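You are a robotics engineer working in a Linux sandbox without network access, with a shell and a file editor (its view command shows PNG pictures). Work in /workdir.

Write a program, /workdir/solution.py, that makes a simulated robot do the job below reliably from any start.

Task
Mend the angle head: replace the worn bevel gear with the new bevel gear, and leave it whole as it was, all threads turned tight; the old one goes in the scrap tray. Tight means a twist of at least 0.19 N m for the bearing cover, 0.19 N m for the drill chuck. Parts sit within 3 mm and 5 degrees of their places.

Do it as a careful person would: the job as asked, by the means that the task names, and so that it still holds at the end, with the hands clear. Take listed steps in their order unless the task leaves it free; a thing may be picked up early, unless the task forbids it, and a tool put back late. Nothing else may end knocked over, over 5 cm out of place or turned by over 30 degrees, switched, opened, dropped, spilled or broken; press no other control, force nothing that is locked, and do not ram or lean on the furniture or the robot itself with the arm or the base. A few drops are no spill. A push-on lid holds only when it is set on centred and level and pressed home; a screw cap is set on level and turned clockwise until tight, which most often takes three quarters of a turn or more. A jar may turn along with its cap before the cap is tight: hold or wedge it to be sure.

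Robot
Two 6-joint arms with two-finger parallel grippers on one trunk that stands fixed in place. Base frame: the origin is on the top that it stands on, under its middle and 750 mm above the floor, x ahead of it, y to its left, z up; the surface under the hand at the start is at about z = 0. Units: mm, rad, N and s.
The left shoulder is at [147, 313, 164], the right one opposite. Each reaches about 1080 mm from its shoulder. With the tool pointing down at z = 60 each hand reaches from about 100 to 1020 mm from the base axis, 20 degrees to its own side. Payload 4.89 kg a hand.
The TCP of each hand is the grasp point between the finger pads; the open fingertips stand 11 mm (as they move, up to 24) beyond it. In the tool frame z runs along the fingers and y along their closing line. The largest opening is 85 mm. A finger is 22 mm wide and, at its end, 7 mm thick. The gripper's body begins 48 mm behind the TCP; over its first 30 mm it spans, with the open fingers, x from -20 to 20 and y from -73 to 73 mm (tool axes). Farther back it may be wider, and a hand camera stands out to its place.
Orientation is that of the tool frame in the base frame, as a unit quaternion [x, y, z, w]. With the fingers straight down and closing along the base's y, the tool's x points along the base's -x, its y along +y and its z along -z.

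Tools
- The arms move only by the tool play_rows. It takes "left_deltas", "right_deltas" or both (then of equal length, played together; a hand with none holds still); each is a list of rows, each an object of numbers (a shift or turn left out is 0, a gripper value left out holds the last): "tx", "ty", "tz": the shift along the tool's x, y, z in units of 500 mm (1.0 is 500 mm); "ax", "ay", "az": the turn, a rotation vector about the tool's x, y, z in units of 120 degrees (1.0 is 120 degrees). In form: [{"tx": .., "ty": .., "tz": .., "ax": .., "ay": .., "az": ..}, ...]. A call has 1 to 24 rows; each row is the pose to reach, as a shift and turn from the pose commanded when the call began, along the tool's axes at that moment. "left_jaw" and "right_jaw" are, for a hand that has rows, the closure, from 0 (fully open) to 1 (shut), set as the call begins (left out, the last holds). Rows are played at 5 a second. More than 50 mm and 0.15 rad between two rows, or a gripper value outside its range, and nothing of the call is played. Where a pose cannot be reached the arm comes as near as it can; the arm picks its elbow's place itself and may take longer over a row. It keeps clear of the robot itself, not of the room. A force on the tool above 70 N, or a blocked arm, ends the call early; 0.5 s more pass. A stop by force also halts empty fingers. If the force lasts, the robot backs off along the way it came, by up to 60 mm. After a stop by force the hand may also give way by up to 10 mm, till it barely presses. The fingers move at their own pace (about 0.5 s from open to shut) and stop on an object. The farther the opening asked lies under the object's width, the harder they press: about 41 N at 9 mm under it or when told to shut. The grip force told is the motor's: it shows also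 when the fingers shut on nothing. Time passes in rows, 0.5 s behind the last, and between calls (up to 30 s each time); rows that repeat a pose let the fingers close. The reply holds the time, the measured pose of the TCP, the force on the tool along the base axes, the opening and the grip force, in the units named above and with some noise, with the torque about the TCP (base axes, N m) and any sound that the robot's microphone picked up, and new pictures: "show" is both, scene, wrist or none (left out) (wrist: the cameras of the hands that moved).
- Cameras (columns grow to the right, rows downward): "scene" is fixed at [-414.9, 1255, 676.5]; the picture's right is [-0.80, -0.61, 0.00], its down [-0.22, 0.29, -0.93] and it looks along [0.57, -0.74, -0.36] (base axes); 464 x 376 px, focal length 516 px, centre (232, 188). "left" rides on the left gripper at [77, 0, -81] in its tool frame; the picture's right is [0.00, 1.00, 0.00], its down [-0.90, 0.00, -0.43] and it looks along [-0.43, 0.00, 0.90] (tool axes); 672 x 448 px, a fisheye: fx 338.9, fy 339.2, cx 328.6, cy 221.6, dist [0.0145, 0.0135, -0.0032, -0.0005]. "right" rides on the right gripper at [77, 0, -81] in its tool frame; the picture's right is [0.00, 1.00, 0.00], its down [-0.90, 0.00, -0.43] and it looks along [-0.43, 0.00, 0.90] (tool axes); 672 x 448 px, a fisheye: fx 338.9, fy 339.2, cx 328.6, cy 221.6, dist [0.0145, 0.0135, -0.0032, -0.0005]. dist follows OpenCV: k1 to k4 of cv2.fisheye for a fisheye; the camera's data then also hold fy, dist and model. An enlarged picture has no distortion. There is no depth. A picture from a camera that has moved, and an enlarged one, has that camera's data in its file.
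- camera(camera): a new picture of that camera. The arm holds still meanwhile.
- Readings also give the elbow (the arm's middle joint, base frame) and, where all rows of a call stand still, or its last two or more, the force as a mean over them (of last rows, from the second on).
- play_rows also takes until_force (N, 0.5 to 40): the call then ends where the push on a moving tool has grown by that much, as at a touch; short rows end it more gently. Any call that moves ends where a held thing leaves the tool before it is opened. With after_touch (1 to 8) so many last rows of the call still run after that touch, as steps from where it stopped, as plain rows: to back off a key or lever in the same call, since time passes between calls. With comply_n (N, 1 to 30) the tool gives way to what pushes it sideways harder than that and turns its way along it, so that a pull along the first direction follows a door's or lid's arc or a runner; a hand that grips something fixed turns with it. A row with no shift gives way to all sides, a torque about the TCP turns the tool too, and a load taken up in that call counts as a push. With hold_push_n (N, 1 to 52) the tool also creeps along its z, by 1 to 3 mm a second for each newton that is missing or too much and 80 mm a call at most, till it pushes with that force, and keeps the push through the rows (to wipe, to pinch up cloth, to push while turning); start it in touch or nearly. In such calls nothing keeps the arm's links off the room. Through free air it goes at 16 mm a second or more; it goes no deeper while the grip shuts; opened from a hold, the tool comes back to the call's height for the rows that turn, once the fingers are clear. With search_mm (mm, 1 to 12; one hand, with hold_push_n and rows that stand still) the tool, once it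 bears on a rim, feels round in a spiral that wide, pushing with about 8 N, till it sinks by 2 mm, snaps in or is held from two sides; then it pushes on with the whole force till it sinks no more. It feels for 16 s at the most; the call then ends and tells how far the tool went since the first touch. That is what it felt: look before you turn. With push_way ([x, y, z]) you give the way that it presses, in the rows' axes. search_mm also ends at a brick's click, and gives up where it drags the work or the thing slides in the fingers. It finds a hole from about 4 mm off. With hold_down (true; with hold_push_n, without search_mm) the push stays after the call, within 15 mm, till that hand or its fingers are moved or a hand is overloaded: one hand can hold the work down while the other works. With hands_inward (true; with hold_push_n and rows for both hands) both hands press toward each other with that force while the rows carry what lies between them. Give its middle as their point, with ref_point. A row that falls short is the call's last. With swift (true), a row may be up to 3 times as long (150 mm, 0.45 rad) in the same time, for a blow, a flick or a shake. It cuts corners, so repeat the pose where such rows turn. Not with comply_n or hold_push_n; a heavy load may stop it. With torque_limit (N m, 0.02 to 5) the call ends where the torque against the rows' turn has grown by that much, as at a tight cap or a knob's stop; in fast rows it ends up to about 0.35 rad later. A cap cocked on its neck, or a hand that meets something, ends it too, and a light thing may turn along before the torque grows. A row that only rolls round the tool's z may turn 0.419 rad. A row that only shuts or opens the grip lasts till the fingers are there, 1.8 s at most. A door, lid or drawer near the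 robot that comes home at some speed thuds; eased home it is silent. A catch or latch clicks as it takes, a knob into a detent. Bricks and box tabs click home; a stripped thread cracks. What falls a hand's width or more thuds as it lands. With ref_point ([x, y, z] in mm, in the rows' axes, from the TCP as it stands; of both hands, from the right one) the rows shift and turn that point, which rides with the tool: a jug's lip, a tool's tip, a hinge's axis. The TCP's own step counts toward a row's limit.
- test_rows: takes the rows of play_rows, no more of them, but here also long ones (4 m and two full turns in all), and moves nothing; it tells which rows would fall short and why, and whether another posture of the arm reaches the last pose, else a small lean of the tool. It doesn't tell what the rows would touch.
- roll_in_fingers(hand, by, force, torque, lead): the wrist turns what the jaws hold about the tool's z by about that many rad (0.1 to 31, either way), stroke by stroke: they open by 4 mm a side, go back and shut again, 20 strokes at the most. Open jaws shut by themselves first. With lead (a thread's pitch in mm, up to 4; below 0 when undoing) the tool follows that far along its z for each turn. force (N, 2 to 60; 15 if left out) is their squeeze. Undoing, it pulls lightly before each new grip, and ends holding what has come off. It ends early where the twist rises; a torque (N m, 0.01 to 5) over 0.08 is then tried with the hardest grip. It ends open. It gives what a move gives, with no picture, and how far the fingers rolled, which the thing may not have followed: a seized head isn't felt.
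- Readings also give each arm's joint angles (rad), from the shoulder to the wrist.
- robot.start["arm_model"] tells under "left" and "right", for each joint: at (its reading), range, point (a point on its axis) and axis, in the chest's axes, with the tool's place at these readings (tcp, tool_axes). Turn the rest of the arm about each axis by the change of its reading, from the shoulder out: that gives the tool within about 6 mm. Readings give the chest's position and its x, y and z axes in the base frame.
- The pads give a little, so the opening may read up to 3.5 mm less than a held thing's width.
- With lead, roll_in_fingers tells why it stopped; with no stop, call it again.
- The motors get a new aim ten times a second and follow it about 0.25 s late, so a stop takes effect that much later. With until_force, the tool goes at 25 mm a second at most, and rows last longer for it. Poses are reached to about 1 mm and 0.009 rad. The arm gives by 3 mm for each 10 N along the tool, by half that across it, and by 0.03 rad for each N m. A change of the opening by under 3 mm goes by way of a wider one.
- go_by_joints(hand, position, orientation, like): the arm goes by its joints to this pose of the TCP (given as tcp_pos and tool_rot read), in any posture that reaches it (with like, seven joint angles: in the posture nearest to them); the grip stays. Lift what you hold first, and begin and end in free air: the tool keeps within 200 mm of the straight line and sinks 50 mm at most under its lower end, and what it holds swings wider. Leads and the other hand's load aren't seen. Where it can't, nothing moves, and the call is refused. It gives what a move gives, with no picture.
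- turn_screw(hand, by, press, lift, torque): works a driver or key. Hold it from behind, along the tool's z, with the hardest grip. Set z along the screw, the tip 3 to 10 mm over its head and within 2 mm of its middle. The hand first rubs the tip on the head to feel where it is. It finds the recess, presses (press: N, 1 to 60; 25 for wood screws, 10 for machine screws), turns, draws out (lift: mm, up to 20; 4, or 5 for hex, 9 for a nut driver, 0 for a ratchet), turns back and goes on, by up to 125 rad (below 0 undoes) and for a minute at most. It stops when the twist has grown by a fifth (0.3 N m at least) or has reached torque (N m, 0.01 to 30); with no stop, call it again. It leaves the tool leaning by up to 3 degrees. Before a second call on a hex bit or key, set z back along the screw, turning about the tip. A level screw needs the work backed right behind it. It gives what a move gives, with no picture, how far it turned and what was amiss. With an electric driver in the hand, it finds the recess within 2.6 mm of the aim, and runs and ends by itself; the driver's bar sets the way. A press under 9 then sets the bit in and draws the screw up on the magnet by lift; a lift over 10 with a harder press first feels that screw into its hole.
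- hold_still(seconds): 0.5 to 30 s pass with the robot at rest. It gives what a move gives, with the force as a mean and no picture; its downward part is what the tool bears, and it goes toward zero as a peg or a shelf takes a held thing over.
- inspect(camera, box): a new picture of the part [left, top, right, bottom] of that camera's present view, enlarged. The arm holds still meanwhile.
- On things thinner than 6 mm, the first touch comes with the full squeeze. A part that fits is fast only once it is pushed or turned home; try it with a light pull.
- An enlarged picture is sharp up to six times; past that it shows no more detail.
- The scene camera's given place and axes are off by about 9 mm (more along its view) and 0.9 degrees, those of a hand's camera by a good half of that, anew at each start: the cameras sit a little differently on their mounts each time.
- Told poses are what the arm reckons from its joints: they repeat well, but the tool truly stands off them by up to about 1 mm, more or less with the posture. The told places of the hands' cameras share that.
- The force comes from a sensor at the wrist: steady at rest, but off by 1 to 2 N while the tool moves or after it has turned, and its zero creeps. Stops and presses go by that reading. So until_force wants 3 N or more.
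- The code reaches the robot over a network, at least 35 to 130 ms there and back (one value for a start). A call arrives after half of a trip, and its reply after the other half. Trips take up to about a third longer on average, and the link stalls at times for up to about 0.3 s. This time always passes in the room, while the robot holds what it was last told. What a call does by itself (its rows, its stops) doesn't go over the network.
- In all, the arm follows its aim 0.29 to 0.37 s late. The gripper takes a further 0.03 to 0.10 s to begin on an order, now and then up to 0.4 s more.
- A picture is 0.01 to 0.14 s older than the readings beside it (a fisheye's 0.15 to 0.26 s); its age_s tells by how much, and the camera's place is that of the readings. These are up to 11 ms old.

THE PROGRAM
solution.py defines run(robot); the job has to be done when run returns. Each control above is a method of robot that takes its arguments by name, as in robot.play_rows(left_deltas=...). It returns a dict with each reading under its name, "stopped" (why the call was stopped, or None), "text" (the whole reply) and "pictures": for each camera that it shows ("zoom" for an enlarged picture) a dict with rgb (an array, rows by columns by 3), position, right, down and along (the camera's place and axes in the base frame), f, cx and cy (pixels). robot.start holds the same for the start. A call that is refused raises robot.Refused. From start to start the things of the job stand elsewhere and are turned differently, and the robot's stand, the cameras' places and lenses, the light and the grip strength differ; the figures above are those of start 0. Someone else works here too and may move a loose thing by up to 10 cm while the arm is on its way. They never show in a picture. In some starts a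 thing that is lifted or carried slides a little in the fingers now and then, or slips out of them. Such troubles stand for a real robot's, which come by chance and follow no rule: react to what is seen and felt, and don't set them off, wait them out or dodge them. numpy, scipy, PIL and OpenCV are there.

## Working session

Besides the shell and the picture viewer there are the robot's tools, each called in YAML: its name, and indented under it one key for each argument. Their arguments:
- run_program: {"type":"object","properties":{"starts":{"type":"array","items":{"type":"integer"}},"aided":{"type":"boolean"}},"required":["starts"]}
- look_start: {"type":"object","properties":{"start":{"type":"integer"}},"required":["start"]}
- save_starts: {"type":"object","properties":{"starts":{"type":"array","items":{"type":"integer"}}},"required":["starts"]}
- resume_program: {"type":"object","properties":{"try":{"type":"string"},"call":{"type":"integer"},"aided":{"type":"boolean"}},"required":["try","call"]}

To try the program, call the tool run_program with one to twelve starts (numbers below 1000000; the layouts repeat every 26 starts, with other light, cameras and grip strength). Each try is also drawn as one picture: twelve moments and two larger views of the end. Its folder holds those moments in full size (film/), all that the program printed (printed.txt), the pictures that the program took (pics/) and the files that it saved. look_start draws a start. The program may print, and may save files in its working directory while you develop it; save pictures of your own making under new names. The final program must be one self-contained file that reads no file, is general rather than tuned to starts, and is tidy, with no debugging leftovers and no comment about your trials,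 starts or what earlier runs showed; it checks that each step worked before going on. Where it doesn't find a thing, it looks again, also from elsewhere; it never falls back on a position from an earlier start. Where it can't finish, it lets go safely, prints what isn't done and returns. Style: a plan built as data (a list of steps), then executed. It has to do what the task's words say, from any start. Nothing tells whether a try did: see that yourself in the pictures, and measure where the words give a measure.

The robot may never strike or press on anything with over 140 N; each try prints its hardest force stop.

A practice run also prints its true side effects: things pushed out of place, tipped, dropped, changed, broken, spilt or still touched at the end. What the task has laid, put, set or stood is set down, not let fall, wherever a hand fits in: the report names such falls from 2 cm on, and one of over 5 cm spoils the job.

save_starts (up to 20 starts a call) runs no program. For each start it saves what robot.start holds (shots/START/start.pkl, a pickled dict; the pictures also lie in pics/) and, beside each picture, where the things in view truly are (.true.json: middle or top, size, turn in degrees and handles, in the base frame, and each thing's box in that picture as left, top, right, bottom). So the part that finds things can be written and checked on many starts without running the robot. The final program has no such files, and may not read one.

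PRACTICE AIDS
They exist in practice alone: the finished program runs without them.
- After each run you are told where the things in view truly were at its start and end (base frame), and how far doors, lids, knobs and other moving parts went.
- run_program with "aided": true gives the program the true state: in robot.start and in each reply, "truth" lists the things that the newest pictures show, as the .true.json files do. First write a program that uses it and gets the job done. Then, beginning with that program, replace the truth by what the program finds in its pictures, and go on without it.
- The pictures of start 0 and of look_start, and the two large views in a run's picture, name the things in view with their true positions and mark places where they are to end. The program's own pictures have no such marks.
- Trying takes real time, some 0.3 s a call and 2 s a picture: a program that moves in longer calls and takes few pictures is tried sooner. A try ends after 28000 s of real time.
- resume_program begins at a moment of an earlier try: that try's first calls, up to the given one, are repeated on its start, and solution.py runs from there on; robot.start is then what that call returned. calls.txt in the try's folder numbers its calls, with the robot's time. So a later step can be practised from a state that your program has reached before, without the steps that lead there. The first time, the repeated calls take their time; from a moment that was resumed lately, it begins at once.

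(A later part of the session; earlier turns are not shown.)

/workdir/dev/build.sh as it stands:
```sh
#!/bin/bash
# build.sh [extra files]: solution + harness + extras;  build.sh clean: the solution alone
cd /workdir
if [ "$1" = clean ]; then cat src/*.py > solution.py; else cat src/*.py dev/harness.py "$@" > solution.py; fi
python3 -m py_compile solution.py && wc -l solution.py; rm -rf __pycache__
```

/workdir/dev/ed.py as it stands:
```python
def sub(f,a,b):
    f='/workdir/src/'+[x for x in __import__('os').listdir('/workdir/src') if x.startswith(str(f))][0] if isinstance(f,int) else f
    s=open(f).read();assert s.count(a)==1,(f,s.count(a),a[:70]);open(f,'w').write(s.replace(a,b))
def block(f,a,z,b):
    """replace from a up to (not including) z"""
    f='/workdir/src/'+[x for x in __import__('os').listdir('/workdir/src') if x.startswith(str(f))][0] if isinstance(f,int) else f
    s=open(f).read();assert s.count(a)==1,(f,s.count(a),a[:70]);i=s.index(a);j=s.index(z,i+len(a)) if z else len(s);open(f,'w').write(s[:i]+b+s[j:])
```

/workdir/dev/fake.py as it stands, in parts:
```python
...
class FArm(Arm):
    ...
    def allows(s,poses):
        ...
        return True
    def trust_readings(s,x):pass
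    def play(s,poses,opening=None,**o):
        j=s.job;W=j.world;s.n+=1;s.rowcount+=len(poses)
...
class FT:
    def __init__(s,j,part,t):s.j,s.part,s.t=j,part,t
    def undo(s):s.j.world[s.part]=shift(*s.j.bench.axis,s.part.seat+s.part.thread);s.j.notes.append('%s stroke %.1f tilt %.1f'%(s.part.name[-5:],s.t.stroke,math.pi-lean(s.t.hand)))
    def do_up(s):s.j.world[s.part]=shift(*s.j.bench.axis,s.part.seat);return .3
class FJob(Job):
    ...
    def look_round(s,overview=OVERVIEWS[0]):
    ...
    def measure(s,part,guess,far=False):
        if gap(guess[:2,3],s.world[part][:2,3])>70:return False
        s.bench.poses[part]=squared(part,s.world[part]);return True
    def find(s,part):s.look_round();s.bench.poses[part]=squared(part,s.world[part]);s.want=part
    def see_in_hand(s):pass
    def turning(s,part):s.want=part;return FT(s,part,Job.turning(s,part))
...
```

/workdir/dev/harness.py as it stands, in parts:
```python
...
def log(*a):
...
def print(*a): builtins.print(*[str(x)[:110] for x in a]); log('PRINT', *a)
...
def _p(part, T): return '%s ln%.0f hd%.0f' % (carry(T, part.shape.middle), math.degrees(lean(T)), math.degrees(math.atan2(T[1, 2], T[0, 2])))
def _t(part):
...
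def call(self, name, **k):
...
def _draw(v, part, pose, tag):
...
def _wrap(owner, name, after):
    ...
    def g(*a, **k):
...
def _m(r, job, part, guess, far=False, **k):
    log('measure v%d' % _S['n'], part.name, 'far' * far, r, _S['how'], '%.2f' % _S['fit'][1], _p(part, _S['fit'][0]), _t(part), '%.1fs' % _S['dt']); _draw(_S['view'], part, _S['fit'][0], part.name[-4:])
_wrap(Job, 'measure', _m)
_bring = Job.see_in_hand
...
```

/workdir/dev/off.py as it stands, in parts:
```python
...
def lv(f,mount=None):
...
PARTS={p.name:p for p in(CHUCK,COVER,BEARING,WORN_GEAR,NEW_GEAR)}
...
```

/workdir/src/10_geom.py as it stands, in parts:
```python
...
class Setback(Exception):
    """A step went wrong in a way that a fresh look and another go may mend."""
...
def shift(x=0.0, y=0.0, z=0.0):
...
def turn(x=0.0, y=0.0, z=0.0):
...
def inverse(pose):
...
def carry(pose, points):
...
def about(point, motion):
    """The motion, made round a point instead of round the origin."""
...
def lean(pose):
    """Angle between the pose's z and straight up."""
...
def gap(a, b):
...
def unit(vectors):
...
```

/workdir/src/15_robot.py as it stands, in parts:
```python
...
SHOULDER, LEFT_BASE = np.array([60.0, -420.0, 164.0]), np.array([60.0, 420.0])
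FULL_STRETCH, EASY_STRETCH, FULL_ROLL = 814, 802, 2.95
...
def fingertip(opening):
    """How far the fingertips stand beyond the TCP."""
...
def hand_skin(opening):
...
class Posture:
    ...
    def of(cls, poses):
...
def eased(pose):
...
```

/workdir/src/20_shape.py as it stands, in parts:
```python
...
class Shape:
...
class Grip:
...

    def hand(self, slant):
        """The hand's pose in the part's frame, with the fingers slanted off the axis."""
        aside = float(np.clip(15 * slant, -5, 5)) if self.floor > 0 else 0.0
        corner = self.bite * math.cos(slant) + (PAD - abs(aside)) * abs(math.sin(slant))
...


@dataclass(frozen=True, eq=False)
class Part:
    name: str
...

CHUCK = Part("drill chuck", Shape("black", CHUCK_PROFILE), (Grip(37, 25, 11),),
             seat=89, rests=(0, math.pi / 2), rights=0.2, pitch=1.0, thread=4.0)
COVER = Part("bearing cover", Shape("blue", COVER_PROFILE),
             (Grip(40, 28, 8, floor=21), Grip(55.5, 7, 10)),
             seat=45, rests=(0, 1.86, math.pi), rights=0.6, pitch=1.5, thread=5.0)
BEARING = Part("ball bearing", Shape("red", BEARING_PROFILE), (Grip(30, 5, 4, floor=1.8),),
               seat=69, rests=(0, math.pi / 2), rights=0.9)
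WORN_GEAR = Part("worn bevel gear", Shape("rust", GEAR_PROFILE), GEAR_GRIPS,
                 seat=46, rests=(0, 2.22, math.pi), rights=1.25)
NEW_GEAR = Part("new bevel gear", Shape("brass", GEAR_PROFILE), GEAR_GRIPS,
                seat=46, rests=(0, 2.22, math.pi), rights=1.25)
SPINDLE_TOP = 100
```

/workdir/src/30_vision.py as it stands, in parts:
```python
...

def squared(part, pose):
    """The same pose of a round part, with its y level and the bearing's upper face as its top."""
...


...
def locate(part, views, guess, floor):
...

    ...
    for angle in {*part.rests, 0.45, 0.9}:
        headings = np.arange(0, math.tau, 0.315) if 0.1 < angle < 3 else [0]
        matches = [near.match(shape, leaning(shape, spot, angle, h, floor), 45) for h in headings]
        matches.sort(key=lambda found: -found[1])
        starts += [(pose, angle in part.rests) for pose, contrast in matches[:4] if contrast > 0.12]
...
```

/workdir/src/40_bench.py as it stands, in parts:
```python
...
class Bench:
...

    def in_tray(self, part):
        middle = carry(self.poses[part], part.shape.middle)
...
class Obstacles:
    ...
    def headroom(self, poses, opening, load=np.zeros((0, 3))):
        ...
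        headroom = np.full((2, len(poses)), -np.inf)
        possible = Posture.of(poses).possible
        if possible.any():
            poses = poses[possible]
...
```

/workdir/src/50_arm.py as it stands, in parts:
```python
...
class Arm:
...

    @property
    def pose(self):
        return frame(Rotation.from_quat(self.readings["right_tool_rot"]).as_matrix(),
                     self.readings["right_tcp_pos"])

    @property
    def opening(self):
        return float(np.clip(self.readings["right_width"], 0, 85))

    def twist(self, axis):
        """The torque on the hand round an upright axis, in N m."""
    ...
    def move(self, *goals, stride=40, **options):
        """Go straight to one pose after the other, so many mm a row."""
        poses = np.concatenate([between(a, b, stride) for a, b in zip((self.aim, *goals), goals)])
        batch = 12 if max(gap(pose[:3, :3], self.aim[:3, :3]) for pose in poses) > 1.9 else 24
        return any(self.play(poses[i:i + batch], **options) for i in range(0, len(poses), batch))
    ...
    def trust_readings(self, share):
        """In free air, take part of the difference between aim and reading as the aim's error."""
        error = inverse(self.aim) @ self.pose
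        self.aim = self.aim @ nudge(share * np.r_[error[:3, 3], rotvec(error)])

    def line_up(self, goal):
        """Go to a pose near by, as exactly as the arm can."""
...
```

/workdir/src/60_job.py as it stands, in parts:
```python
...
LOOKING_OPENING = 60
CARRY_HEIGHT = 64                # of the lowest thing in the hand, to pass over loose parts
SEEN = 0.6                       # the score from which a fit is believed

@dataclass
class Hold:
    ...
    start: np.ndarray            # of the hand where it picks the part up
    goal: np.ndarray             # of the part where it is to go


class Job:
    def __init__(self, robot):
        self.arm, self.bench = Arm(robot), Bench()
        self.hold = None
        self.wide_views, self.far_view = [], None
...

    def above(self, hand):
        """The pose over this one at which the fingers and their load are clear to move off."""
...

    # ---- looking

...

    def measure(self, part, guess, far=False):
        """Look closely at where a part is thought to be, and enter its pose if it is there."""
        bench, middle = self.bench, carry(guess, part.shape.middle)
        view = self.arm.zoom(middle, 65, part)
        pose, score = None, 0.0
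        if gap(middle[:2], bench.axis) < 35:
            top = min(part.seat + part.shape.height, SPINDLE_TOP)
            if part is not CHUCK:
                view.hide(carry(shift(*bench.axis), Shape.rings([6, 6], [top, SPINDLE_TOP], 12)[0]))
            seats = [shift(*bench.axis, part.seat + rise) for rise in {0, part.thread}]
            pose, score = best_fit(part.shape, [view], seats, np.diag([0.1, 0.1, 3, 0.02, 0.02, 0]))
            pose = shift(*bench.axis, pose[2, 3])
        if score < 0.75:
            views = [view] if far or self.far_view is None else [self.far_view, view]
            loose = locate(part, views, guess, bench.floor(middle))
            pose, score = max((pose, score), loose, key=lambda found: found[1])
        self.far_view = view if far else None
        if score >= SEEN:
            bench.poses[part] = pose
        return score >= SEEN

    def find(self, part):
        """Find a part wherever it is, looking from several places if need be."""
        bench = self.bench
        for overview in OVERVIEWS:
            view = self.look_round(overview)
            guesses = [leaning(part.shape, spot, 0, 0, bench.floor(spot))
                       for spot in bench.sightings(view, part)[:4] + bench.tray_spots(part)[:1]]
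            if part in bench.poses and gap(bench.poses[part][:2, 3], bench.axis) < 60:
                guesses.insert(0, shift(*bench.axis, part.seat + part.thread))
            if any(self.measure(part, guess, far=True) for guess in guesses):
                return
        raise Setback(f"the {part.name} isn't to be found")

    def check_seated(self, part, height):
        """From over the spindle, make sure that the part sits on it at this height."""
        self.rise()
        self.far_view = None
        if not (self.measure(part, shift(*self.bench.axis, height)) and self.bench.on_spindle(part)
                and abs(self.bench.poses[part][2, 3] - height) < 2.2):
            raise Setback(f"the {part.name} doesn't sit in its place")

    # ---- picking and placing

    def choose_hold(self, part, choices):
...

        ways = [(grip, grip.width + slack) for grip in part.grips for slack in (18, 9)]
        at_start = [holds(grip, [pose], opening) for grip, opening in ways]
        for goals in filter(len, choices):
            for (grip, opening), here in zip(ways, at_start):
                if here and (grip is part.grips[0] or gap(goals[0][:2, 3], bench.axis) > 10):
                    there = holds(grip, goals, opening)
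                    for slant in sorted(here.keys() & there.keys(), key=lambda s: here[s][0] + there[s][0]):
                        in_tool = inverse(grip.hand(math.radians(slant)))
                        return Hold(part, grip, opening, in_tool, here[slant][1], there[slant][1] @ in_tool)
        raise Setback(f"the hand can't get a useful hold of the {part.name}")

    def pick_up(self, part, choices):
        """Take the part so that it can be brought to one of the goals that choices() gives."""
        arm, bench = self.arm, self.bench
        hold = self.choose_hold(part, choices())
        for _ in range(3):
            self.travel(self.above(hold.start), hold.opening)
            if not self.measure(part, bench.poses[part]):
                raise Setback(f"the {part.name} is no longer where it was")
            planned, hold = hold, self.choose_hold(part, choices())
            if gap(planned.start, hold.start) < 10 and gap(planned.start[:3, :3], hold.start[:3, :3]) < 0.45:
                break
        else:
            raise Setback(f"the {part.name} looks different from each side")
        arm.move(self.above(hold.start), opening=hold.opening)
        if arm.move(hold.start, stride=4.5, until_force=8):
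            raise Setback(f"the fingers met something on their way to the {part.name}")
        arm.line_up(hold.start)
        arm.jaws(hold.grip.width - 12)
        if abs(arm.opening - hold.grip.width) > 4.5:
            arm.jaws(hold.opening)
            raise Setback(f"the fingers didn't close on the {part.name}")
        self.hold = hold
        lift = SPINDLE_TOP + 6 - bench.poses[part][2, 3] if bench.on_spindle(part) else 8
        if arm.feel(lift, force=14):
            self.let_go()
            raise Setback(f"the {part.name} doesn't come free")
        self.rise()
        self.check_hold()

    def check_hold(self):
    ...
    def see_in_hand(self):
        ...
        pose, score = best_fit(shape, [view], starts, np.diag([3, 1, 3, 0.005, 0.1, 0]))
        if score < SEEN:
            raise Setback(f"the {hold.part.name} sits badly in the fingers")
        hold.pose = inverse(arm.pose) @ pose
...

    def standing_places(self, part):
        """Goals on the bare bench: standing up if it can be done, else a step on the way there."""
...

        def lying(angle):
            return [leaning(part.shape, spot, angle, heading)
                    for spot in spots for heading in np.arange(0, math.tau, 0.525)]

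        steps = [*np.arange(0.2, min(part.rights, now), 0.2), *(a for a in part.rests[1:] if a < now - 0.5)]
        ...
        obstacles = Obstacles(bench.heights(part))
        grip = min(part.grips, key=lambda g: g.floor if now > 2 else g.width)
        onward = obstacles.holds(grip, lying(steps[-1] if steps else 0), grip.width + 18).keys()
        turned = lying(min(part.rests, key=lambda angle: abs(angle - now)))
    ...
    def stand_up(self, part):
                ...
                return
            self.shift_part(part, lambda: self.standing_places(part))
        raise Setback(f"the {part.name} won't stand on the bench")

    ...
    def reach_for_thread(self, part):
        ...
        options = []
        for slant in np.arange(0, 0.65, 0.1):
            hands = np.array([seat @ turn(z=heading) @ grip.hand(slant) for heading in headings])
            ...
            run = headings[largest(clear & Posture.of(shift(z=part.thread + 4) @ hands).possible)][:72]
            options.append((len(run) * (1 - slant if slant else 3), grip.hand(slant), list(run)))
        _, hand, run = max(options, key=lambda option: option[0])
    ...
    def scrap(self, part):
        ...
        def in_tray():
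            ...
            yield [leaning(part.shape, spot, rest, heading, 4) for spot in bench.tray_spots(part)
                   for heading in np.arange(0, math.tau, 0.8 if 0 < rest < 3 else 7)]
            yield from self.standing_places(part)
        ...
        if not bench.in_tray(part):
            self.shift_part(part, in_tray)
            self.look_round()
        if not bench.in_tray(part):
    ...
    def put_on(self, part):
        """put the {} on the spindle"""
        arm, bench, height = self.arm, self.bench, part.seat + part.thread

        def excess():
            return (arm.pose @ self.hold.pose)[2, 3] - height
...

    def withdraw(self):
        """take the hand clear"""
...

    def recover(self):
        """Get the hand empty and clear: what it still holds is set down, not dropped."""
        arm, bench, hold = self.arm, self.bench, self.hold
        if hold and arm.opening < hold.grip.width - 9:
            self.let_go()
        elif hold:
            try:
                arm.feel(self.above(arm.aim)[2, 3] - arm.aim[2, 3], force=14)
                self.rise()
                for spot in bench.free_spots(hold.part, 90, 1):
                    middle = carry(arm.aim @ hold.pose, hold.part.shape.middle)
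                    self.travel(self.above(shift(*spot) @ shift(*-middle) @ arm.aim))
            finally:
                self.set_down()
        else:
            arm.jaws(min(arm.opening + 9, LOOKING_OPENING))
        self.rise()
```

```bash
cd /workdir; grep "PRINT Setb" -B7 -A3 runs/017_start264/moves.txt | cut -c1-170; echo; grep "PRINT Setb" -B7 -A3 runs/017_start271/moves.txt | cut -c1-170; echo; grep -h inhand runs/017*/log.txt | cut -d' ' -f5- | awk '{print}' | python3 -c "
import sys,re
for l in sys.stdin:
    m=re.findall(r'\[(.*?)\]',l);e=[float(x) for x in m[0].split()];r=[float(x) for x in m[1].split()];s=float(re.search(r'\d\.\d\d',l)[0])
    if max(map(abs,e))>2.5 or max(map(abs,r))>2 or s<.8:print(l.strip())
"
```

```text
391.9 c258 hold 40 58 [306.2 258.5  44.1] hd-2.20 tl0.09 -> [222.1 460.5  70.8] ln0 hd-90 [222.1 460.5  94.1] hd-1.57 tl0.09 0.1s
393.1 c259 1 [306.4 258.5  86.8] hd-2.20 tl0.09 F [-1.7, -1.3, 0.2] T [0.19, -0.23, -0.03] w 57.9 0.0 
395.9 c260 10 [306.6 258.6  43.9] hd-2.20 tl0.09 F [0.4, 0.4, -0.1] T [-0.04, 0.05, 0.01] w 57.9 0.0 
397.0 c261 2 [306.6 258.6  43.9] hd-2.20 tl0.09 F [0.3, 0.3, 0.1] T [-0.03, 0.04, 0.0] w 57.9 0.0 
398.1 c262 2 [306.5 258.7  43.9] hd-2.20 tl0.09 F [0.2, 0.5, 0.1] T [-0.06, 0.04, 0.01] w 57.9 0.1 
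399.3 c263 1 [306.5 258.7  43.8] hd-2.20 tl0.09 F [-0.1, 0.6, 0.4] T [-0.07, 0.02, 0.01] w 27.9 0.1 
400.4 c264 1 [306.5 258.7  43.9] hd-2.20 tl0.09 F [-0.3, 0.4, 0.5] T [-0.05, -0.03, 0.0] w 57.9 0.0 
400.4 c264 PRINT Setback in 'put the bearing cover on the spindle': the fingers didn't close on the bearing cover
402.0 c265 1 [306.5 258.7  43.9] hd-2.20 tl0.09 F [-0.1, 0.5, 0.2] T [-0.07, 0.0, -0.01] w 60.0 0.1 
403.4 c266 3 [306.1 258.8  87. ] hd-2.20 tl0.09 F [-0.5, 0.4, 0.3] T [-0.06, -0.04, -0.03] w 60.0 0.1 
406.0 c268 9 [309.6 170.1 380.1] hd3.14 tl0.44 F [-4.7, 0.6, -0.8] T [-0.02, -0.49, 0.05] w 60.0 0.0 

322.6 c216 hold 41 59 [359.8 312.8  24.6] hd3.12 tl0.00 -> [285.  165.   11.5] ln0 hd0 [285.  165.   24.6] hd-2.09 tl0.00 0.4s
324.0 c217 1 [360.2 312.9  91.9] hd3.12 tl0.00 F [1.1, -2.2, -2.8] T [0.43, 0.11, 0.06] w 59.6 0.1 
327.9 c218 16 [360.2 312.9  24.1] hd3.12 tl0.00 F [0.4, 0.2, 0.0] T [-0.05, 0.09, 0.02] w 59.6 0.0 
328.9 c219 2 [360.2 312.9  24.4] hd3.12 tl0.00 F [0.5, 0.0, -0.1] T [-0.01, 0.09, 0.02] w 59.6 0.1 
330.0 c220 1 [360.2 312.9  24.4] hd3.11 tl0.00 F [0.6, -0.1, 0.1] T [-0.05, 0.12, 0.02] w 40.9 34.2 
331.4 c221 4 [360.2 313.   32.9] hd3.11 tl0.00 F [-0.4, 0.5, -1.1] T [-0.07, -0.07, -0.01] w 40.9 34.6 
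333.1 c222 5 [360.3 312.8 104.2] hd3.11 tl0.00 F [-0.6, 0.0, -1.0] T [0.01, -0.08, -0.02] w 40.9 34.5 
333.1 c222 PRINT Setback in 'put the new bevel gear on the spindle': the new bevel gear needs a better hold
334.0 c223 1 [360.3 312.9 104.3] hd3.11 tl0.00 F [0.0, 0.0, -0.7] T [0.0, 0.0, 0.01] w 40.9 35.0 
334.8 c224 1 [360.3 312.9 104.3] hd3.11 tl0.00 F [0.0, -0.3, -0.8] T [0.02, -0.01, 0.01] w 40.9 35.0 
336.8 c226 6 [306.2 146.9  88.6] hd3.12 tl0.00 F [0.6, 0.6, 0.3] T [-0.09, 0.07, 0.0] w 28.8 0.1 
337.7 c227 13 [306.6 147.   88.1] hd3.12 tl0.00 F [-0.1, 0.2, 0.3] T [-0.03, -0.01, 0.02] w 28.8 0.1 stopped in row 2 (right hand): the held thing left the tool; the comm
337.7 c227 PRINT Setback while getting clear: stopped in row 2 (right hand): the held thing left the tool; the commanded pose is now the measured one
340.4 c229 10 [309.7 169.2 380. ] hd3.14 tl0.44 F [-1.9, -0.3, -0.9] T [0.03, -0.2, 0.0] w 59.6 0.1 
340.4 c231 measure v36 new bevel gear far True loc 0.94 [305.  173.4  11.5] ln0 hd0 TRUE [305.0, 174.0, 12.0] ln0 0.1s
340.4 c231 hold 21.5 39.5 [304.8 173.   36.9] hd-2.08 tl0.09 -> [222.3 460.2  57.5] ln0 hd78 [222.2 459.8  82.9] hd-1.83 tl0.09 0.1s
--
421.6 c295 2 [223.2 460.4 148.5] hd-1.58 tl0.10 F [0.1, 1.1, 0.7] T [-0.18, 0.02, 0.01] w 40.3 34.2 
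422.7 c296 2 [222.7 461.2 148.1] hd-1.57 tl0.10 F [0.7, 0.4, 0.6] T [-0.11, 0.1, -0.01] w 40.3 34.3 
423.7 c297 2 [222.7 461.2 148.1] hd-1.57 tl0.10 F [0.5, 0.0, 0.2] T [-0.06, 0.08, -0.01] w 40.3 34.3 
427.4 c298 15 [222.3 461.   93.7] hd-1.57 tl0.10 F [-0.6, 0.2, 3.6] T [-0.05, 0.06, -0.01] w 40.3 34.5 
429.1 c299 2 [222.3 461.   93.7] hd-1.57 tl0.10 F [-0.4, 0.1, -0.2] T [0.03, -0.06, -0.01] w 58.5 0.0 
430.3 c300 3 [222.  460.8 132.4] hd-1.57 tl0.10 F [-0.4, 0.2, -0.3] T [-0.01, -0.04, -0.01] w 58.5 0.2 
430.3 c301 measure v49 bearing cover  True fit 0.95 [222.2 460.2  68.4] ln1 hd85 TRUE [222.0, 460.0, 70.0] ln0 0.1s
430.3 c301 PRINT Setback in 'put the bearing cover on the spindle': the bearing cover doesn't sit in its place
431.9 c302 1 [222.  460.8 132.4] hd-1.57 tl0.10 F [-0.1, 0.3, 0.2] T [-0.04, 0.0, 0.01] w 60.5 0.1 
432.8 c303 1 [222.  460.8 132.4] hd-1.57 tl0.10 F [0.1, 0.3, -0.1] T [-0.02, 0.02, 0.0] w 60.5 0.0 
436.0 c305 12 [292.1 226.8 330. ] hd-2.79 tl0.36 F [-0.5, -1.5, -2.4] T [0.31, 0.03, -0.02] w 60.5 0.0 

worn bevel gear 0.81 [ 3.1 -0.   1. ] [ -0.  -10.8  -0. ] [ 98.9 280.7  76.7] ln11 hd91 TRUE [99.0, 281.0, 76.0] ln5
worn bevel gear 0.86 [-2.  -0.6 -3.2] [-0.1  6.9  0. ] [220.6 -46.9  71.2] ln7 hd-133 TRUE [221.0, -48.0, 73.0] ln8
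worn bevel gear 0.88 [-6.7 -0.5 -2.7] [ 0.   8.3 -0. ] [140.2 122.6  72.6] ln9 hd-91 TRUE [140.0, 117.0, 77.0] ln5
worn bevel gear 0.79 [-4.7 -0.5 -3.7] [-0.1  6.4  0. ] [108.5 273.2  71. ] ln6 hd-91 TRUE [109.0, 271.0, 73.0] ln6
worn bevel gear 0.81 [-4.6 -0.7 -1.4] [0.  5.4 0. ] [164.5  85.   72.5] ln6 hd-93 TRUE [165.0, 81.0, 76.0] ln0
worn bevel gear 0.85 [-7.4 -0.5 -3.3] [ 0.   5.2 -0. ] [ 85.4 201.   72.5] ln5 hd-106 TRUE [84.0, 196.0, 77.0] ln0
bearing cover 0.99 [1.  0.5 3. ] [ 0.1 -0.3 -0. ] [306.2  86.3  88. ] ln0 hd6 TRUE [306.0, 87.0, 88.0] ln0
worn bevel gear 0.85 [-5.5  0.5 -6.3] [ 0.   3.1 -0. ] [198.1 186.7  69.5] ln3 hd-114 TRUE [195.0, 182.0, 77.0] ln0
new bevel gear 0.96 [-1.1  0.4 -3. ] [-0.  -0.8 -0. ] [222.9 458.9 128.7] ln1 hd-44 TRUE [223.0, 460.0, 131.0] ln0
```

```bash
grep -c . /tmp/f1; grep -E "FAIL|HIT|CRASH|Error| of " /tmp/f1 | sed "s/the hand can't get a useful hold of the/NOHOLD/g; s/bevel //g" | cut -c1-260
```

```text
56
L10 s1 FAIL put the ball bearing on the spindle calls 101 6s  FELL ball bearing [164. 318.] ln1.6 hd-2.5 fl0; there is no clear way for the hand x5
L16 s1 FAIL put the ball bearing on the spindle calls 101 19s  FELL ball bearing [240. 389.] ln0.0 hd0.2 fl0; NOHOLD ball bearing x5
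L9 s2 FAIL take the ball bearing off and stand it aside calls 60 5s  FELL ball bearing [243. 327.] ln1.6 hd-1.0 fl0; NOHOLD ball bearing x5
L13 s2 FAIL put the ball bearing on the spindle calls 104 7s  FELL ball bearing [164. 425.] ln1.6 hd-0.8 fl0; NOHOLD ball bearing x5
```

```bash
cd /workdir; cat > /tmp/b.py <<'E'
import sys,re; sys.path.insert(0,'/workdir/dev')
from off import *
R={}
for d in sorted(glob.glob('runs/017_*')):
    for l in open(d+'/log.txt'):
        m=re.search(r'measure v(\d+) (\D+?) (far )?\s*True fit (\d\.\d\d) .*?\[([^\[]*)\] .*TRUE (\[.*\])',l)
        if not m:continue
        p=PARTS[m[2].strip()];v=lv(f'{d}/v{int(m[1]):03d}.pkl');c=np.array(m[5].split(),float);t=eval(m[6])
        if 'gear' in p.name:v.fill_teeth(p.shape.colour,gap(c,v.pose[:3,3]))
        if p is not CHUCK:v.hide(carry(shift(*c[:2]), Shape.rings([6, 6], [min(p.seat + p.shape.height, SPINDLE_TOP), SPINDLE_TOP], 12)[0]))
        T=shift(*c)@shift(*-p.shape.middle);z=p.seat+p.shape.middle[2];z=z if abs(z-t[2])<.6 else t[2]
        T2,s2=best_fit(p.shape,[v],[T],np.diag([1,1,3,.02,.02,0]))
        R.setdefault((p.name,bool(m[3])),[]).append([c[2]-z,carry(T2,p.shape.middle)[2]-z,float(m[4]),s2])
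for k,x in sorted(R.items()):x=np.array(x);print(k,len(x),'min',x.min(0),'max',x.max(0),'mean',x.mean(0))
E
python3 /tmp/b.py; grep -h -E "undone|tight " runs/017*/log.txt | grep -v PRINT | cut -d' ' -f3- | grep -v STEP | sort | cut -c1-100 | awk 'NR%2==0'
```

```text
('ball bearing', False) 22 min [-0.85 -0.72  0.94  1.  ] max [1.35 0.69 1.   1.  ] mean [0.28 0.14 1.   1.  ]
('ball bearing', True) 7 min [-0.75 -1.12  1.    1.  ] max [0.95 0.7  1.   1.  ] mean [ 0.03 -0.27  1.    1.  ]
('bearing cover', False) 36 min [-2.7  -1.31  0.85  0.92] max [1.35 1.35 1.   1.  ] mean [-0.35  0.18  0.94  0.97]
('bearing cover', True) 7 min [-1.4  -0.8   0.78  0.87] max [0.7  0.95 0.93 0.98] mean [-0.24 -0.18  0.89  0.91]
('drill chuck', False) 34 min [-2.6  -1.38  0.83  0.81] max [1.7  1.52 1.   1.  ] mean [-0.17  0.32  0.96  0.98]
('drill chuck', True) 11 min [-1.6  -1.    0.77  0.92] max [0.5  0.68 1.   1.  ] mean [-0.63 -0.23  0.93  0.99]
('new bevel gear', False) 11 min [-1.7  -0.49  0.79  0.97] max [0.5  0.59 1.   1.  ] mean [-0.59  0.03  0.95  0.98]
('worn bevel gear', False) 8 min [-2.5  -2.16  0.76  0.76] max [-0.8  -0.27  0.9   0.95] mean [-1.34 -1.21  0.81  0.83]
('worn bevel gear', True) 7 min [-1.5  -1.91  0.77  0.83] max [-0.   -0.31  0.85  0.89] mean [-0.8  -0.98  0.81  0.85]
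tight 0.27 [222.3 460.2] h 89.0 TRUE [222.0, 460.0, 116.0] ln0
tight 0.29 [222.2 459.9] h 89.8 TRUE [222.0, 460.0, 116.0] ln0
tight 0.30 [222.1 460.4] h 89.7 TRUE [222.0, 460.0, 116.0] ln0
tight 0.31 [222.2 460.2] h 45.0 TRUE [222.0, 460.0, 66.0] ln0
tight 0.31 [222.4 460.2] h 45.0 TRUE [222.0, 460.0, 66.0] ln0
tight 0.32 [222.  459.8] h 45.0 TRUE [222.0, 460.0, 66.0] ln0
tight 0.32 [222.2 459.8] h 45.0 TRUE [222.0, 460.0, 66.0] ln0
tight 0.34 [221.9 359.9] h 45.2 TRUE [222.0, 360.0, 66.0] ln0
tight 0.35 [222.1 459.9] h 89.0 TRUE [222.0, 460.0, 116.0] ln0
tight 0.37 [222.1 459.9] h 45.0 TRUE [222.0, 460.0, 66.0] ln0
tight 0.39 [221.9 459.8] h 89.0 TRUE [222.0, 460.0, 116.0] ln0
undone [221.9 359.9] h 49.1 range -2.87 0.58 rate 0.41 TRUE [222.0, 360.0, 70.0] ln0
undone [221.9 459.7] h 48.8 range -2.24 0.96 rate 0.41 TRUE [222.0, 460.0, 70.0] ln0
undone [222.  459.8] h 48.8 range -2.24 0.96 rate 0.41 TRUE [222.0, 460.0, 70.0] ln0
undone [222. 360.] h 92.8 range -2.87 0.58 rate 0.41 TRUE [222.0, 360.0, 120.0] ln0
undone [222.1 459.8] h 93.0 range -2.24 0.96 rate 0.41 TRUE [222.0, 460.0, 120.0] ln0
undone [222.1 460.1] h 92.6 range -2.25 0.95 rate 0.41 TRUE [222.0, 460.0, 120.0] ln0
undone [222.2 459.8] h 92.6 range -2.24 0.96 rate 0.41 TRUE [222.0, 460.0, 120.0] ln0
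undone [222.2 459.9] h 48.8 range -2.24 0.96 rate 0.41 TRUE [222.0, 460.0, 70.0] ln0
undone [222.2 460.2] h 92.6 range -2.24 0.96 rate 0.41 TRUE [222.0, 460.0, 120.0] ln0
undone [222.3 459.7] h 48.8 range -2.24 0.96 rate 0.41 TRUE [222.0, 460.0, 70.0] ln0
undone [222.4 459.9] h 92.6 range -2.24 0.96 rate 0.41 TRUE [222.0, 460.0, 120.0] ln0
```

```bash
cd /workdir; cat > /tmp/e.py <<'E'
import sys; sys.path.insert(0,'/workdir/dev')
from ed import *
sub(20,'''    def hand(self, slant):
        """The hand's pose in the part's frame, with the fingers slanted off the axis."""
''','''    @property
    def slants(self):
        return range(-105, 106, 5) if self.floor > 0 else range(-175, 181, 5)

    def hand(self, slant):
        """The hand's pose in the part's frame, with the fingers so many degrees off the axis."""
        slant = math.radians(slant)
''')
sub(20,'''@dataclass(frozen=True, eq=False)
class Part:''','''class EndGrip(Grip):
    """A way to hold a lying part between its two ends."""
    slants = (0,)

    def hand(self, slant):
        return shift(z=self.height) @ turn(x=math.pi / 2) @ shift(z=self.bite - fingertip(self.width))


@dataclass(frozen=True, eq=False)
class Part:''')
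block(20,'CHUCK = Part(','WORN_GEAR = Part','''CHUCK = Part("drill chuck", Shape("black", CHUCK_PROFILE),
             (Grip(37, 25, 11), Grip(37, 25, 4), EndGrip(54.7, 27.3, 7)),
             seat=89, rests=(0, math.pi / 2), rights=0.2, pitch=1.0, thread=4.0)
COVER = Part("bearing cover", Shape("blue", COVER_PROFILE),
             (Grip(40, 28, 8, floor=21), Grip(55.5, 7, 10)),
             seat=45, rests=(0, 1.86, math.pi), rights=0.6, pitch=1.5, thread=4.4)
BEARING = Part("ball bearing", Shape("red", BEARING_PROFILE),
               (Grip(30, 5, 4, floor=1.8), Grip(30, 9, 2.5, floor=7.2), EndGrip(12, 6, 4)),
               seat=69, rests=(0, math.pi / 2), rights=0.9)
''')
block(40,"        possible = Posture.of(poses).possible\n",None,'''        possible = np.flatnonzero(Posture.of(poses).possible)
        skin = np.r_[hand_skin(round(opening)), load]
        for first in range(0, len(possible), 100):
            chunk = possible[first:first + 100]
            hands = skin @ poses[chunk, :3, :3].transpose(0, 2, 1) + poses[chunk, None, :3, 3]
            points = np.concatenate([hands, Posture.of(poses[chunk]).skin()], axis=1)
            cells = cell_of(points)
            headroom[:, chunk] = [(points[..., 2] - plan[cells]).min(1)
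                                  for plan in (self.tight, self.loose)]
        return headroom

    def holds(self, grip, poses, opening, rise=10.0):
        """For each slant at which a part in one of these poses can be gripped and raised so far:
        a cost and the best pose of the hand."""
        spins = np.array([turn(z=angle) for angle in np.arange(24) * math.tau / 24])
        slanted = np.array([grip.hand(slant) for slant in grip.slants])
        hands = np.array(poses)[:, None, None] @ spins[:, None] @ slanted
        downward = (hands[..., 2, 2] < -0.3) & (np.abs(hands[..., 2, 1]) < 0.55)
        (ranks, _, slants), hands = np.nonzero(downward), hands[downward]
        opened = hands @ shift(z=fingertip(grip.width) - fingertip(opening))
        tight, loose = self.headroom(opened, opening)
        raised = Posture.of(shift(z=rise) @ hands)
        cost = (2 * np.arccos(np.minimum(-hands[:, 2, 2], 1)) + 2 * np.abs(hands[:, 2, 1])
                + 0.1 * np.abs(raised.roll) + 0.1 * ranks + 0.5 * (loose < 1)
                + 0.03 * np.maximum(raised.stretch - EASY_STRETCH, 0))
        usable = np.flatnonzero((tight > 1) & raised.possible)
        return {grip.slants[slants[i]]: (cost[i], hands[i])
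                for i in usable[np.argsort(-cost[usable])]}
''')
sub(40,'''    def in_tray(self, part):''','''    def seated(self, part, height):
        return self.on_spindle(part) and abs(self.poses[part][2, 3] - height) < 2.5

    def has_room_for(self, part, pose):
        """A part can't lie inside of what is fixed to the bench."""
        middle = carry(pose, part.shape.middle)
        return middle[2] > self.fixed[away(middle) < 6].min() or self.clutter[cell_of(middle)]

    def in_tray(self, part):''')
# arm
sub(50,'''    def twist(self, axis):''','''    @property
    def grips(self):
        return self.readings["right_grip_force"] > 6

    def twist(self, axis):''')
sub(50,'''        poses = np.concatenate([between(a, b, stride) for a, b in zip((self.aim, *goals), goals)])
''','''        poses = [pose for a, b in zip((self.aim, *goals), goals)
                 for pose in (*between(a, b, stride), b)][:-1]
''')
sub(50,'''        error = inverse(self.aim) @ self.pose
''','''        error = inverse(self.aim) @ self.pose
        if np.linalg.norm(error[:3, 3]) > 3:
            share = 1
''')
# job
block(60,"CARRY_HEIGHT = 64","@dataclass",'''HOVER = 64                       # height of empty fingertips, to pass over loose parts
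SEEN, SURE = 0.6, 0.8            # scores from which a fit is believed, and no better one sought


''')
block(60,"    def above(self, hand):","    # ---- looking",'''    def heights(self):
        return self.bench.heights(self.hold and self.hold.part)

    def above(self, hand):
        """The pose over this one from which the hand can move off sideways. Should a part drop
        out of the fingers there, they pass over it."""
        beneath = min(150, self.heights()[away(hand[:3, 3]) < (60 if self.hold else 35)].max())
        tips = carry(hand, hand_skin(40))[:, 2].min()
        rise = max(HOVER, beneath + 10) - tips
        if self.hold:
            rise = beneath + max(self.hold.part.shape.height + 4 - tips,
                                 20 - carry(hand, self.load())[:, 2].min())
        return eased(shift(z=max(0, rise)) @ hand)

    def rise(self):
        self.arm.move(self.above(self.arm.aim), stride=15)

    def routes(self, start, goal):
        """Simple routes between two poses, the short and low ones first."""
        straight = np.r_[[start], between(start, goal, 10)]
        low, high = sorted([start[2, 3], goal[2, 3]])

        def stop(share, level, berth):
            """A point on the way at this level, at least so far from the left arm's base."""
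            pose = straight[round(share * (len(straight) - 1))]
            out = max(0, berth - gap(pose[:2, 3], LEFT_BASE)) * (0 < share < 1)
            return eased(shift(*out * unit(pose[:2, 3] - LEFT_BASE), level - pose[2, 3]) @ pose)

        levels = [high + rise for rise in (0, 30, 70, 130)] + [low, low + 35] * bool(self.hold)
        stops = [(0.25,), (0.5,), (0.75,), (0.25, 0.5, 0.75), (0, 0.25, 0.5, 0.75, 1)]
        routes = [[start, *(stop(share, level, berth) for share in shares), goal]
                  for shares, level, berth in itertools.product(stops, levels, (0, 185, 230))]
        return sorted([[start, goal]] + routes, key=lambda route: sum(
            (10 + gap(a, b)) * (a[2, 3] + b[2, 3]) for a, b in zip(route, route[1:])))

    def travel(self, goal, opening=None):
        """Go to a pose in free air by the first route that is clear."""
        arm, obstacles, margin = self.arm, Obstacles(self.heights()), 10 if self.hold else 3
        for route in self.routes(arm.aim, goal):
            path = np.concatenate([between(a, b, 8) for a, b in zip(route, route[1:])])
            tight, loose = obstacles.headroom(path, max(arm.opening, opening or 0), self.load())
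            clear = loose > margin
            for end in (0, -1):
                if loose[end] <= margin:
                    near = np.linalg.norm(path[:, :2, 3] - path[end, :2, 3], axis=1) < 30
                    clear |= near & (tight > 0)
            if clear.all() and arm.allows(path):
                arm.move(*route[1:], stride=25 if self.hold else 45, opening=opening)
                arm.trust_readings(0.4)
                return
        raise Setback("there is no clear way for the hand")

''')
block(60,"    def measure(self, part","    # ---- picking and placing",'''    def measure(self, part, guess, far=False):
        """Look closely at where a part is thought to be. Gives its pose and the fit's score."""
        bench, middle = self.bench, carry(guess, part.shape.middle)
        view = self.arm.zoom(middle, 65, part)
        views = [view] if far or self.far_view is None else [self.far_view, view]
        self.far_view = view if far else None
        pose, score = guess, 0.0
        if gap(middle[:2], bench.axis) < 35:
            top = min(part.seat + part.shape.height, SPINDLE_TOP)
            if part is not CHUCK:
                view.hide(carry(shift(*bench.axis), Shape.rings([6, 6], [top, SPINDLE_TOP], 12)[0]))
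            starts = [shift(*bench.axis, z) for z in np.arange(part.seat, SPINDLE_TOP, 4.5)]
            pose, score = best_fit(part.shape, [view], starts, np.diag([1, 1, 3, 0.02, 0.02, 0]))
            score *= gap(pose[:2, 3], bench.axis) < 3.5
            pose = shift(*bench.axis, pose[2, 3])
        if score < 0.7:
            loose, loose_score = locate(part, views, guess, bench.floor(middle))
            if loose_score > score and bench.has_room_for(part, loose):
                return loose, loose_score
        return pose, score

    def confirm(self, part):
        """From near by, see whether a part is where it is thought to be, and how exactly."""
        pose, score = self.measure(part, self.bench.poses[part])
        if score >= SEEN:
            self.bench.poses[part] = pose
        return score >= SEEN

    def guesses(self, part):
        """Poses near which the part may be, from one viewpoint after the other."""
        bench, known = self.bench, self.bench.poses.get(part)
        for overview in OVERVIEWS:
            spots = bench.sightings(self.look_round(overview), part)[:4]
            if known is not None and gap(known[:2, 3], bench.axis) < 60:
                yield shift(*bench.axis, part.seat + part.thread)
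            elif known is not None:
                spots.insert(1, known[:2, 3])
            for spot in spots + bench.tray_spots(part)[:1]:
                yield leaning(part.shape, spot, 0, 0, bench.floor(spot))

    def find(self, part):
        """Find a part wherever it is, looking from several places if need be."""
        best, best_score = None, 0.0
        for guess in self.guesses(part):
            pose, score = self.measure(part, guess, far=True)
            if score > best_score:
                best, best_score = (pose, self.far_view), score
            if score >= (SEEN if gap(pose[:2, 3], self.bench.axis) < 1 else SURE):
                break
        if best_score < SEEN:
            raise Setback(f"the {part.name} isn't to be found")
        self.bench.poses[part], self.far_view = best

''')
block(60,"        ways = [(grip, grip.width + slack)","    def standing_places",'''        ways = [(grip, grip.width + slack) for grip in part.grips for slack in (18, 9)]
        at_start = [holds(grip, [pose], opening) for grip, opening in ways]
        for goals in filter(len, choices):
            for (grip, opening), here in zip(ways, at_start):
                if here and (grip is part.grips[0] or gap(goals[0][:2, 3], bench.axis) > 10):
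                    there = holds(grip, goals, opening)
                    slants = here.keys() & there.keys()
                    if slants:
                        slant = min(slants, key=lambda s: here[s][0] + there[s][0])
                        in_tool = inverse(grip.hand(slant))
                        return Hold(part, grip, opening, in_tool, here[slant][1],
                                    there[slant][1] @ in_tool)
        raise Setback(f"the hand can't get a useful hold of the {part.name}")

    def approach(self, part, choices):
        """Go over the part and plan the hold again on a close look, till the plan stands."""
        hold = self.choose_hold(part, choices())
        for _ in range(3):
            self.travel(self.above(hold.start), hold.opening)
            if not self.confirm(part):
                raise Setback(f"the {part.name} is no longer where it was")
            planned, hold = hold.start, self.choose_hold(part, choices())
            if gap(planned, hold.start) < 10 and gap(planned[:3, :3], hold.start[:3, :3]) < 0.45:
                break
        self.travel(self.above(hold.start), hold.opening)
        return hold

    def pick_up(self, part, choices):
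        """Take the part so that it can be brought to one of the goals that choices() gives."""
        arm, bench = self.arm, self.bench
        hold = self.approach(part, choices)
        if arm.move(hold.start, stride=4.5, until_force=8):
            raise Setback(f"the fingers met something on their way to the {part.name}")
        arm.jaws(hold.grip.width - 12)
        if abs(arm.opening - hold.grip.width) > 4.5:
            arm.jaws(hold.opening)
            raise Setback(f"the fingers didn't close on the {part.name}")
        self.hold = hold
        lift = SPINDLE_TOP + 6 - bench.poses[part][2, 3] if bench.on_spindle(part) else 8
        if arm.feel(lift, force=14):
            self.let_go()
            raise Setback(f"the {part.name} doesn't come free")
        self.rise()
        self.check_hold()

    def check_hold(self):
        arm = self.arm
        if not arm.grips:
            arm.call("hold_still", seconds=0.5)
        if not arm.grips or arm.opening < 4:
            name = self.hold.part.name
            self.let_go()
            raise Setback(f"the {name} slipped out of the fingers")

    def see_in_hand(self):
        """See how the part now sits in the fingers, for it may have slid or swung."""
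        arm, hold, shape = self.arm, self.hold, self.hold.part.shape
        expected = arm.pose @ hold.pose
        view = arm.zoom(carry(expected, shape.middle), 48, hold.part)
        starts = [shift(z=-slide) @ expected @ about(shape.middle, turn(y=angle))
                  for angle in (0, -0.2, 0.2) for slide in (0, 3, 6, 10)]
        pose, score = best_fit(shape, [view], starts, np.diag([3, 1, 3, 0.005, 0.1, 0]))
        if score >= SEEN:
            hold.pose = inverse(arm.pose) @ pose
        return score >= SEEN

    def bring(self):
        """Carry the part over its goal. Tells whether it could be seen in the fingers there."""
        self.travel(self.above(self.hold.end))
        self.check_hold()
        return self.see_in_hand()

    def let_go(self):
        hold, self.hold = self.hold, None
        self.bench.poses[hold.part] = squared(hold.part, self.arm.pose @ hold.pose)
        self.arm.jaws(hold.opening, rows=2)

    def set_down(self):
        """Lower the part till it bears on something, let go and rise."""
        lowest = carry(self.arm.pose, self.load())[:, 2].min()
        if not self.arm.feel(-max(lowest - 14, 1), force=5):
            self.arm.feel(-26, force=4)
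        self.let_go()
        self.rise()

    def put_down(self):
        """Set the part at its goal on the bench or in the tray, and see how it lies there."""
        part = self.hold.part
        self.bring()
        self.arm.move(self.above(self.hold.end), stride=15)
        self.set_down()
        if not self.confirm(part):
            self.find(part)

''')
sub(60,'''    goal: np.ndarray             # of the part where it is to go
''','''    goal: np.ndarray             # of the part where it is to go

    @property
    def end(self):
        """The pose of the hand that puts the part at its goal."""
        return self.goal @ inverse(self.pose)
''')
sub(60,'''        def lying(angle):
            return [leaning(part.shape, spot, angle, heading)
                    for spot in spots for heading in np.arange(0, math.tau, 0.525)]
''','''        def lying(angle):
            return [leaning(part.shape, spot, angle, heading)
                    for spot in spots for heading in headings_for(angle, 12)]
''')
sub(60,"        grip = min(part.grips, key=lambda g: g.floor if now > 2 else g.width)\n","        grip = part.grips[now > 2]\n")
sub(30,"def squared(",'''def headings_for(angle, count):
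    """So many ways for a part to lean by this angle, or one if its axis is upright."""
    return np.arange(count if math.sin(angle) > 0.1 else 1) * math.tau / count


def squared(''')
sub(30,'''        headings = np.arange(0, math.tau, 0.315) if 0.1 < angle < 3 else [0]
        matches = [near.match(shape, leaning(shape, spot, angle, h, floor), 45) for h in headings]
''','''        matches = [near.match(shape, leaning(shape, spot, angle, heading, floor), 45)
                   for heading in headings_for(angle, 20)]
''')
sub(60,"            self.shift_part(part, lambda: self.standing_places(part))\n","            self.pick_up(part, lambda: self.standing_places(part))\n            self.put_down()\n")
sub(60,"for slant in np.arange(0, 0.65, 0.1):","for slant in range(0, 37, 6):")
sub(60,"(1 - slant if slant else 3)","(1 - slant / 60 if slant else 3)")
sub(60,"for heading in np.arange(0, math.tau, 0.8 if 0 < rest < 3 else 7)]","for heading in headings_for(rest, 8)]")
sub(60,"            self.shift_part(part, in_tray)\n","            self.pick_up(part, in_tray)\n            self.put_down()\n")
sub(60,"        if score < SEEN:\n            self.survey()","        if score < 0.55:\n            self.survey()")
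block(60,"        def excess():","    def withdraw",'''        def places():
            if lean(bench.poses[part]) < 0.3:
                yield [shift(*bench.axis, height)]
            yield from self.standing_places(part)

        self.find(part)
        for _ in range(5):
            if bench.seated(part, height):
                return
            self.pick_up(part, places)
            if gap(self.hold.goal[:2, 3], bench.axis) < 10:
                self.slide_on()
            else:
                self.put_down()
        raise Setback(f"the {part.name} doesn't sit in its place")

    def screw_tight(self, part):
        """screw the {} tight"""
        if not self.bench.on_spindle(part):
            self.put_on(part)
        turning = self.turning(part)
        twist = turning.do_up()
        self.rise()
        ran_down = turning.height < part.seat + 1.5
        if not (self.confirm(part) and (ran_down or self.bench.seated(part, part.seat))):
            self.take_off(part)
            raise Setback(f"the {part.name} jammed before it was down")
        print(f"The {part.name} is tight at {twist:.2f} N m.")

''')
sub(60,"        arm, bench, height = self.arm, self.bench, part.seat + part.thread\n","        bench, height = self.bench, part.seat + part.thread\n")
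sub(60,"    def standing_places(self",'''    def slide_on(self):
        """Bring the part over the spindle, slide it down to its goal, let go and look."""
        arm, hold = self.arm, self.hold

        def excess():
            return (arm.pose @ hold.pose)[2, 3] - hold.goal[2, 3]

        if not self.bring():
            raise Setback(f"the {hold.part.name} sits badly in the fingers")
        arm.line_up(shift(z=SPINDLE_TOP + 6 - hold.goal[2, 3]) @ hold.end)
        arm.feel(-excess() - 3, force=8)
        if excess() > 2.5:
            arm.play([arm.aim] * 3, hold_push_n=8, search_mm=4, push_way=(-arm.aim[2, :3]).tolist())
            arm.feel(-max(excess(), 0) - 3, force=8)
        self.check_hold()
        if excess() > 4:
            raise Setback(f"the {hold.part.name} doesn't go down the spindle")
        self.let_go()
        self.rise()
        if not self.confirm(hold.part):
            self.find(hold.part)

    def standing_places(self''')
block(60,"    def recover(self):",None,'''    def recover(self):
        """Get the hand empty and clear: what it still holds is set down, not dropped."""
        arm, bench, hold = self.arm, self.bench, self.hold
        self.far_view = None
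        if hold and not arm.grips:
            self.let_go()
        elif hold:
            try:
                arm.feel(self.above(arm.aim)[2, 3] - arm.aim[2, 3], force=14)
                self.rise()
                for spot in bench.free_spots(hold.part, 90, 1):
                    middle = carry(arm.aim @ hold.pose, hold.part.shape.middle)
                    self.travel(self.above(shift(*spot) @ shift(*-middle) @ arm.aim))
            finally:
                self.set_down() if arm.grips else self.let_go()
        else:
            arm.jaws(max(arm.opening, min(arm.opening + 9, LOOKING_OPENING)))
        arm.trust_readings(0.5)
        self.rise()


''')
# dev
f='/workdir/dev/fake.py'
sub(f,"    def trust_readings(s,x):pass","    def trust_readings(s,x):pass\n    grips=property(lambda s:bool(s.held))")
sub(f,">70:return False\n        s.bench.poses[part]=squared(part,s.world[part]);return True",">70:return guess,0\n        return squared(part,s.world[part]),1")
sub(f,"def see_in_hand(s):pass","def see_in_hand(s):return True")
sub(f,"s.j,s.part,s.t=j,part,t","s.j,s.part,s.t=j,part,t;s.height=0")
h='/workdir/dev/harness.py'
block(h,"    log('measure v%d'","_wrap(Job, 'measure'","    log('measure v%d' % _S['n'], part.name, 'far' * far, _S['how'], '%.2f' % r[1], _p(part, r[0]), _t(part), '%.1fs' % _S['dt']); _draw(_S['view'], part, r[0], part.name[-4:])\n")
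E
python3 /tmp/e.py; dev/build.sh;  export OMP_NUM_THREADS=1 OPENBLAS_NUM_THREADS=1 Q=1; (python3 dev/fake.py 0 [0] > /tmp/f1 2>&1 & python3 dev/fake.py 0.1 [1] > /tmp/f2 2>&1; wait); cat /tmp/f1 /tmp/f2 | cut -c1-250
```

```text
1584 solution.py
26 of 26
26 of 26
```

```bash
cd /workdir; cat > /tmp/e.py <<'E'
import sys; sys.path.insert(0,'/workdir/dev')
from ed import *
sub(60,"if not (self.confirm(part) and (ran_down or self.bench.seated(part, part.seat))):","if not (self.confirm(part) and self.bench.seated(part, part.seat) or ran_down):")
E
python3 /tmp/e.py; cat > dev/x_drop.py <<'E'

ATTEMPTS = 5
def print(*a): log('PRINT', *a); ('one' in a[0][:9]) and builtins.print(' '.join(a)[:70])
_D = {'rng': None, 'armed': False}
_att2 = attempt
def attempt(job, step):
    if _D['rng'] is None: _D['rng'] = np.random.default_rng(int(job.arm.lens['rgb'].sum()))
    _D['armed'] = _D['rng'].random() < 0.8
    return _att2(job, step)
_move = Arm.move
def move(self, *goals, stride=40, **o):
    h = _S['job'] and _S['job'].hold
    if h and stride == 25 and _D['armed']:
        _D['armed'] = False
        poses = [p for a, b in zip((self.aim, *goals), goals) for p in between(a, b, stride)]
        w = np.array([p[2, 3] for p in poses]) ** 2; k = _D['rng'].choice(len(poses), p=w / w.sum()); a = poses[k - 1] if k else self.aim
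        mid = between(a, poses[k], 2); first = poses[:k] + [mid[_D['rng'].integers(len(mid))]]
        for i in range(0, len(first), 12): self.play(first[i:i + 12])
        at = carry(self.pose @ h.pose, (0, 0, 0))
        try: self.play((poses[k:] + poses[-1:] * 3)[:3], h.grip.width + 8); self.jaws(h.grip.width - 12)
        finally: log('DROP', h.part.name, 'from', at, 'axis', _S['job'].bench.axis)
        raise Setback('dropped by the test')
    return _move(self, *goals, stride=stride, **o)
Arm.move = move
E
dev/build.sh dev/x_drop.py
```

```text
1608 solution.py
```

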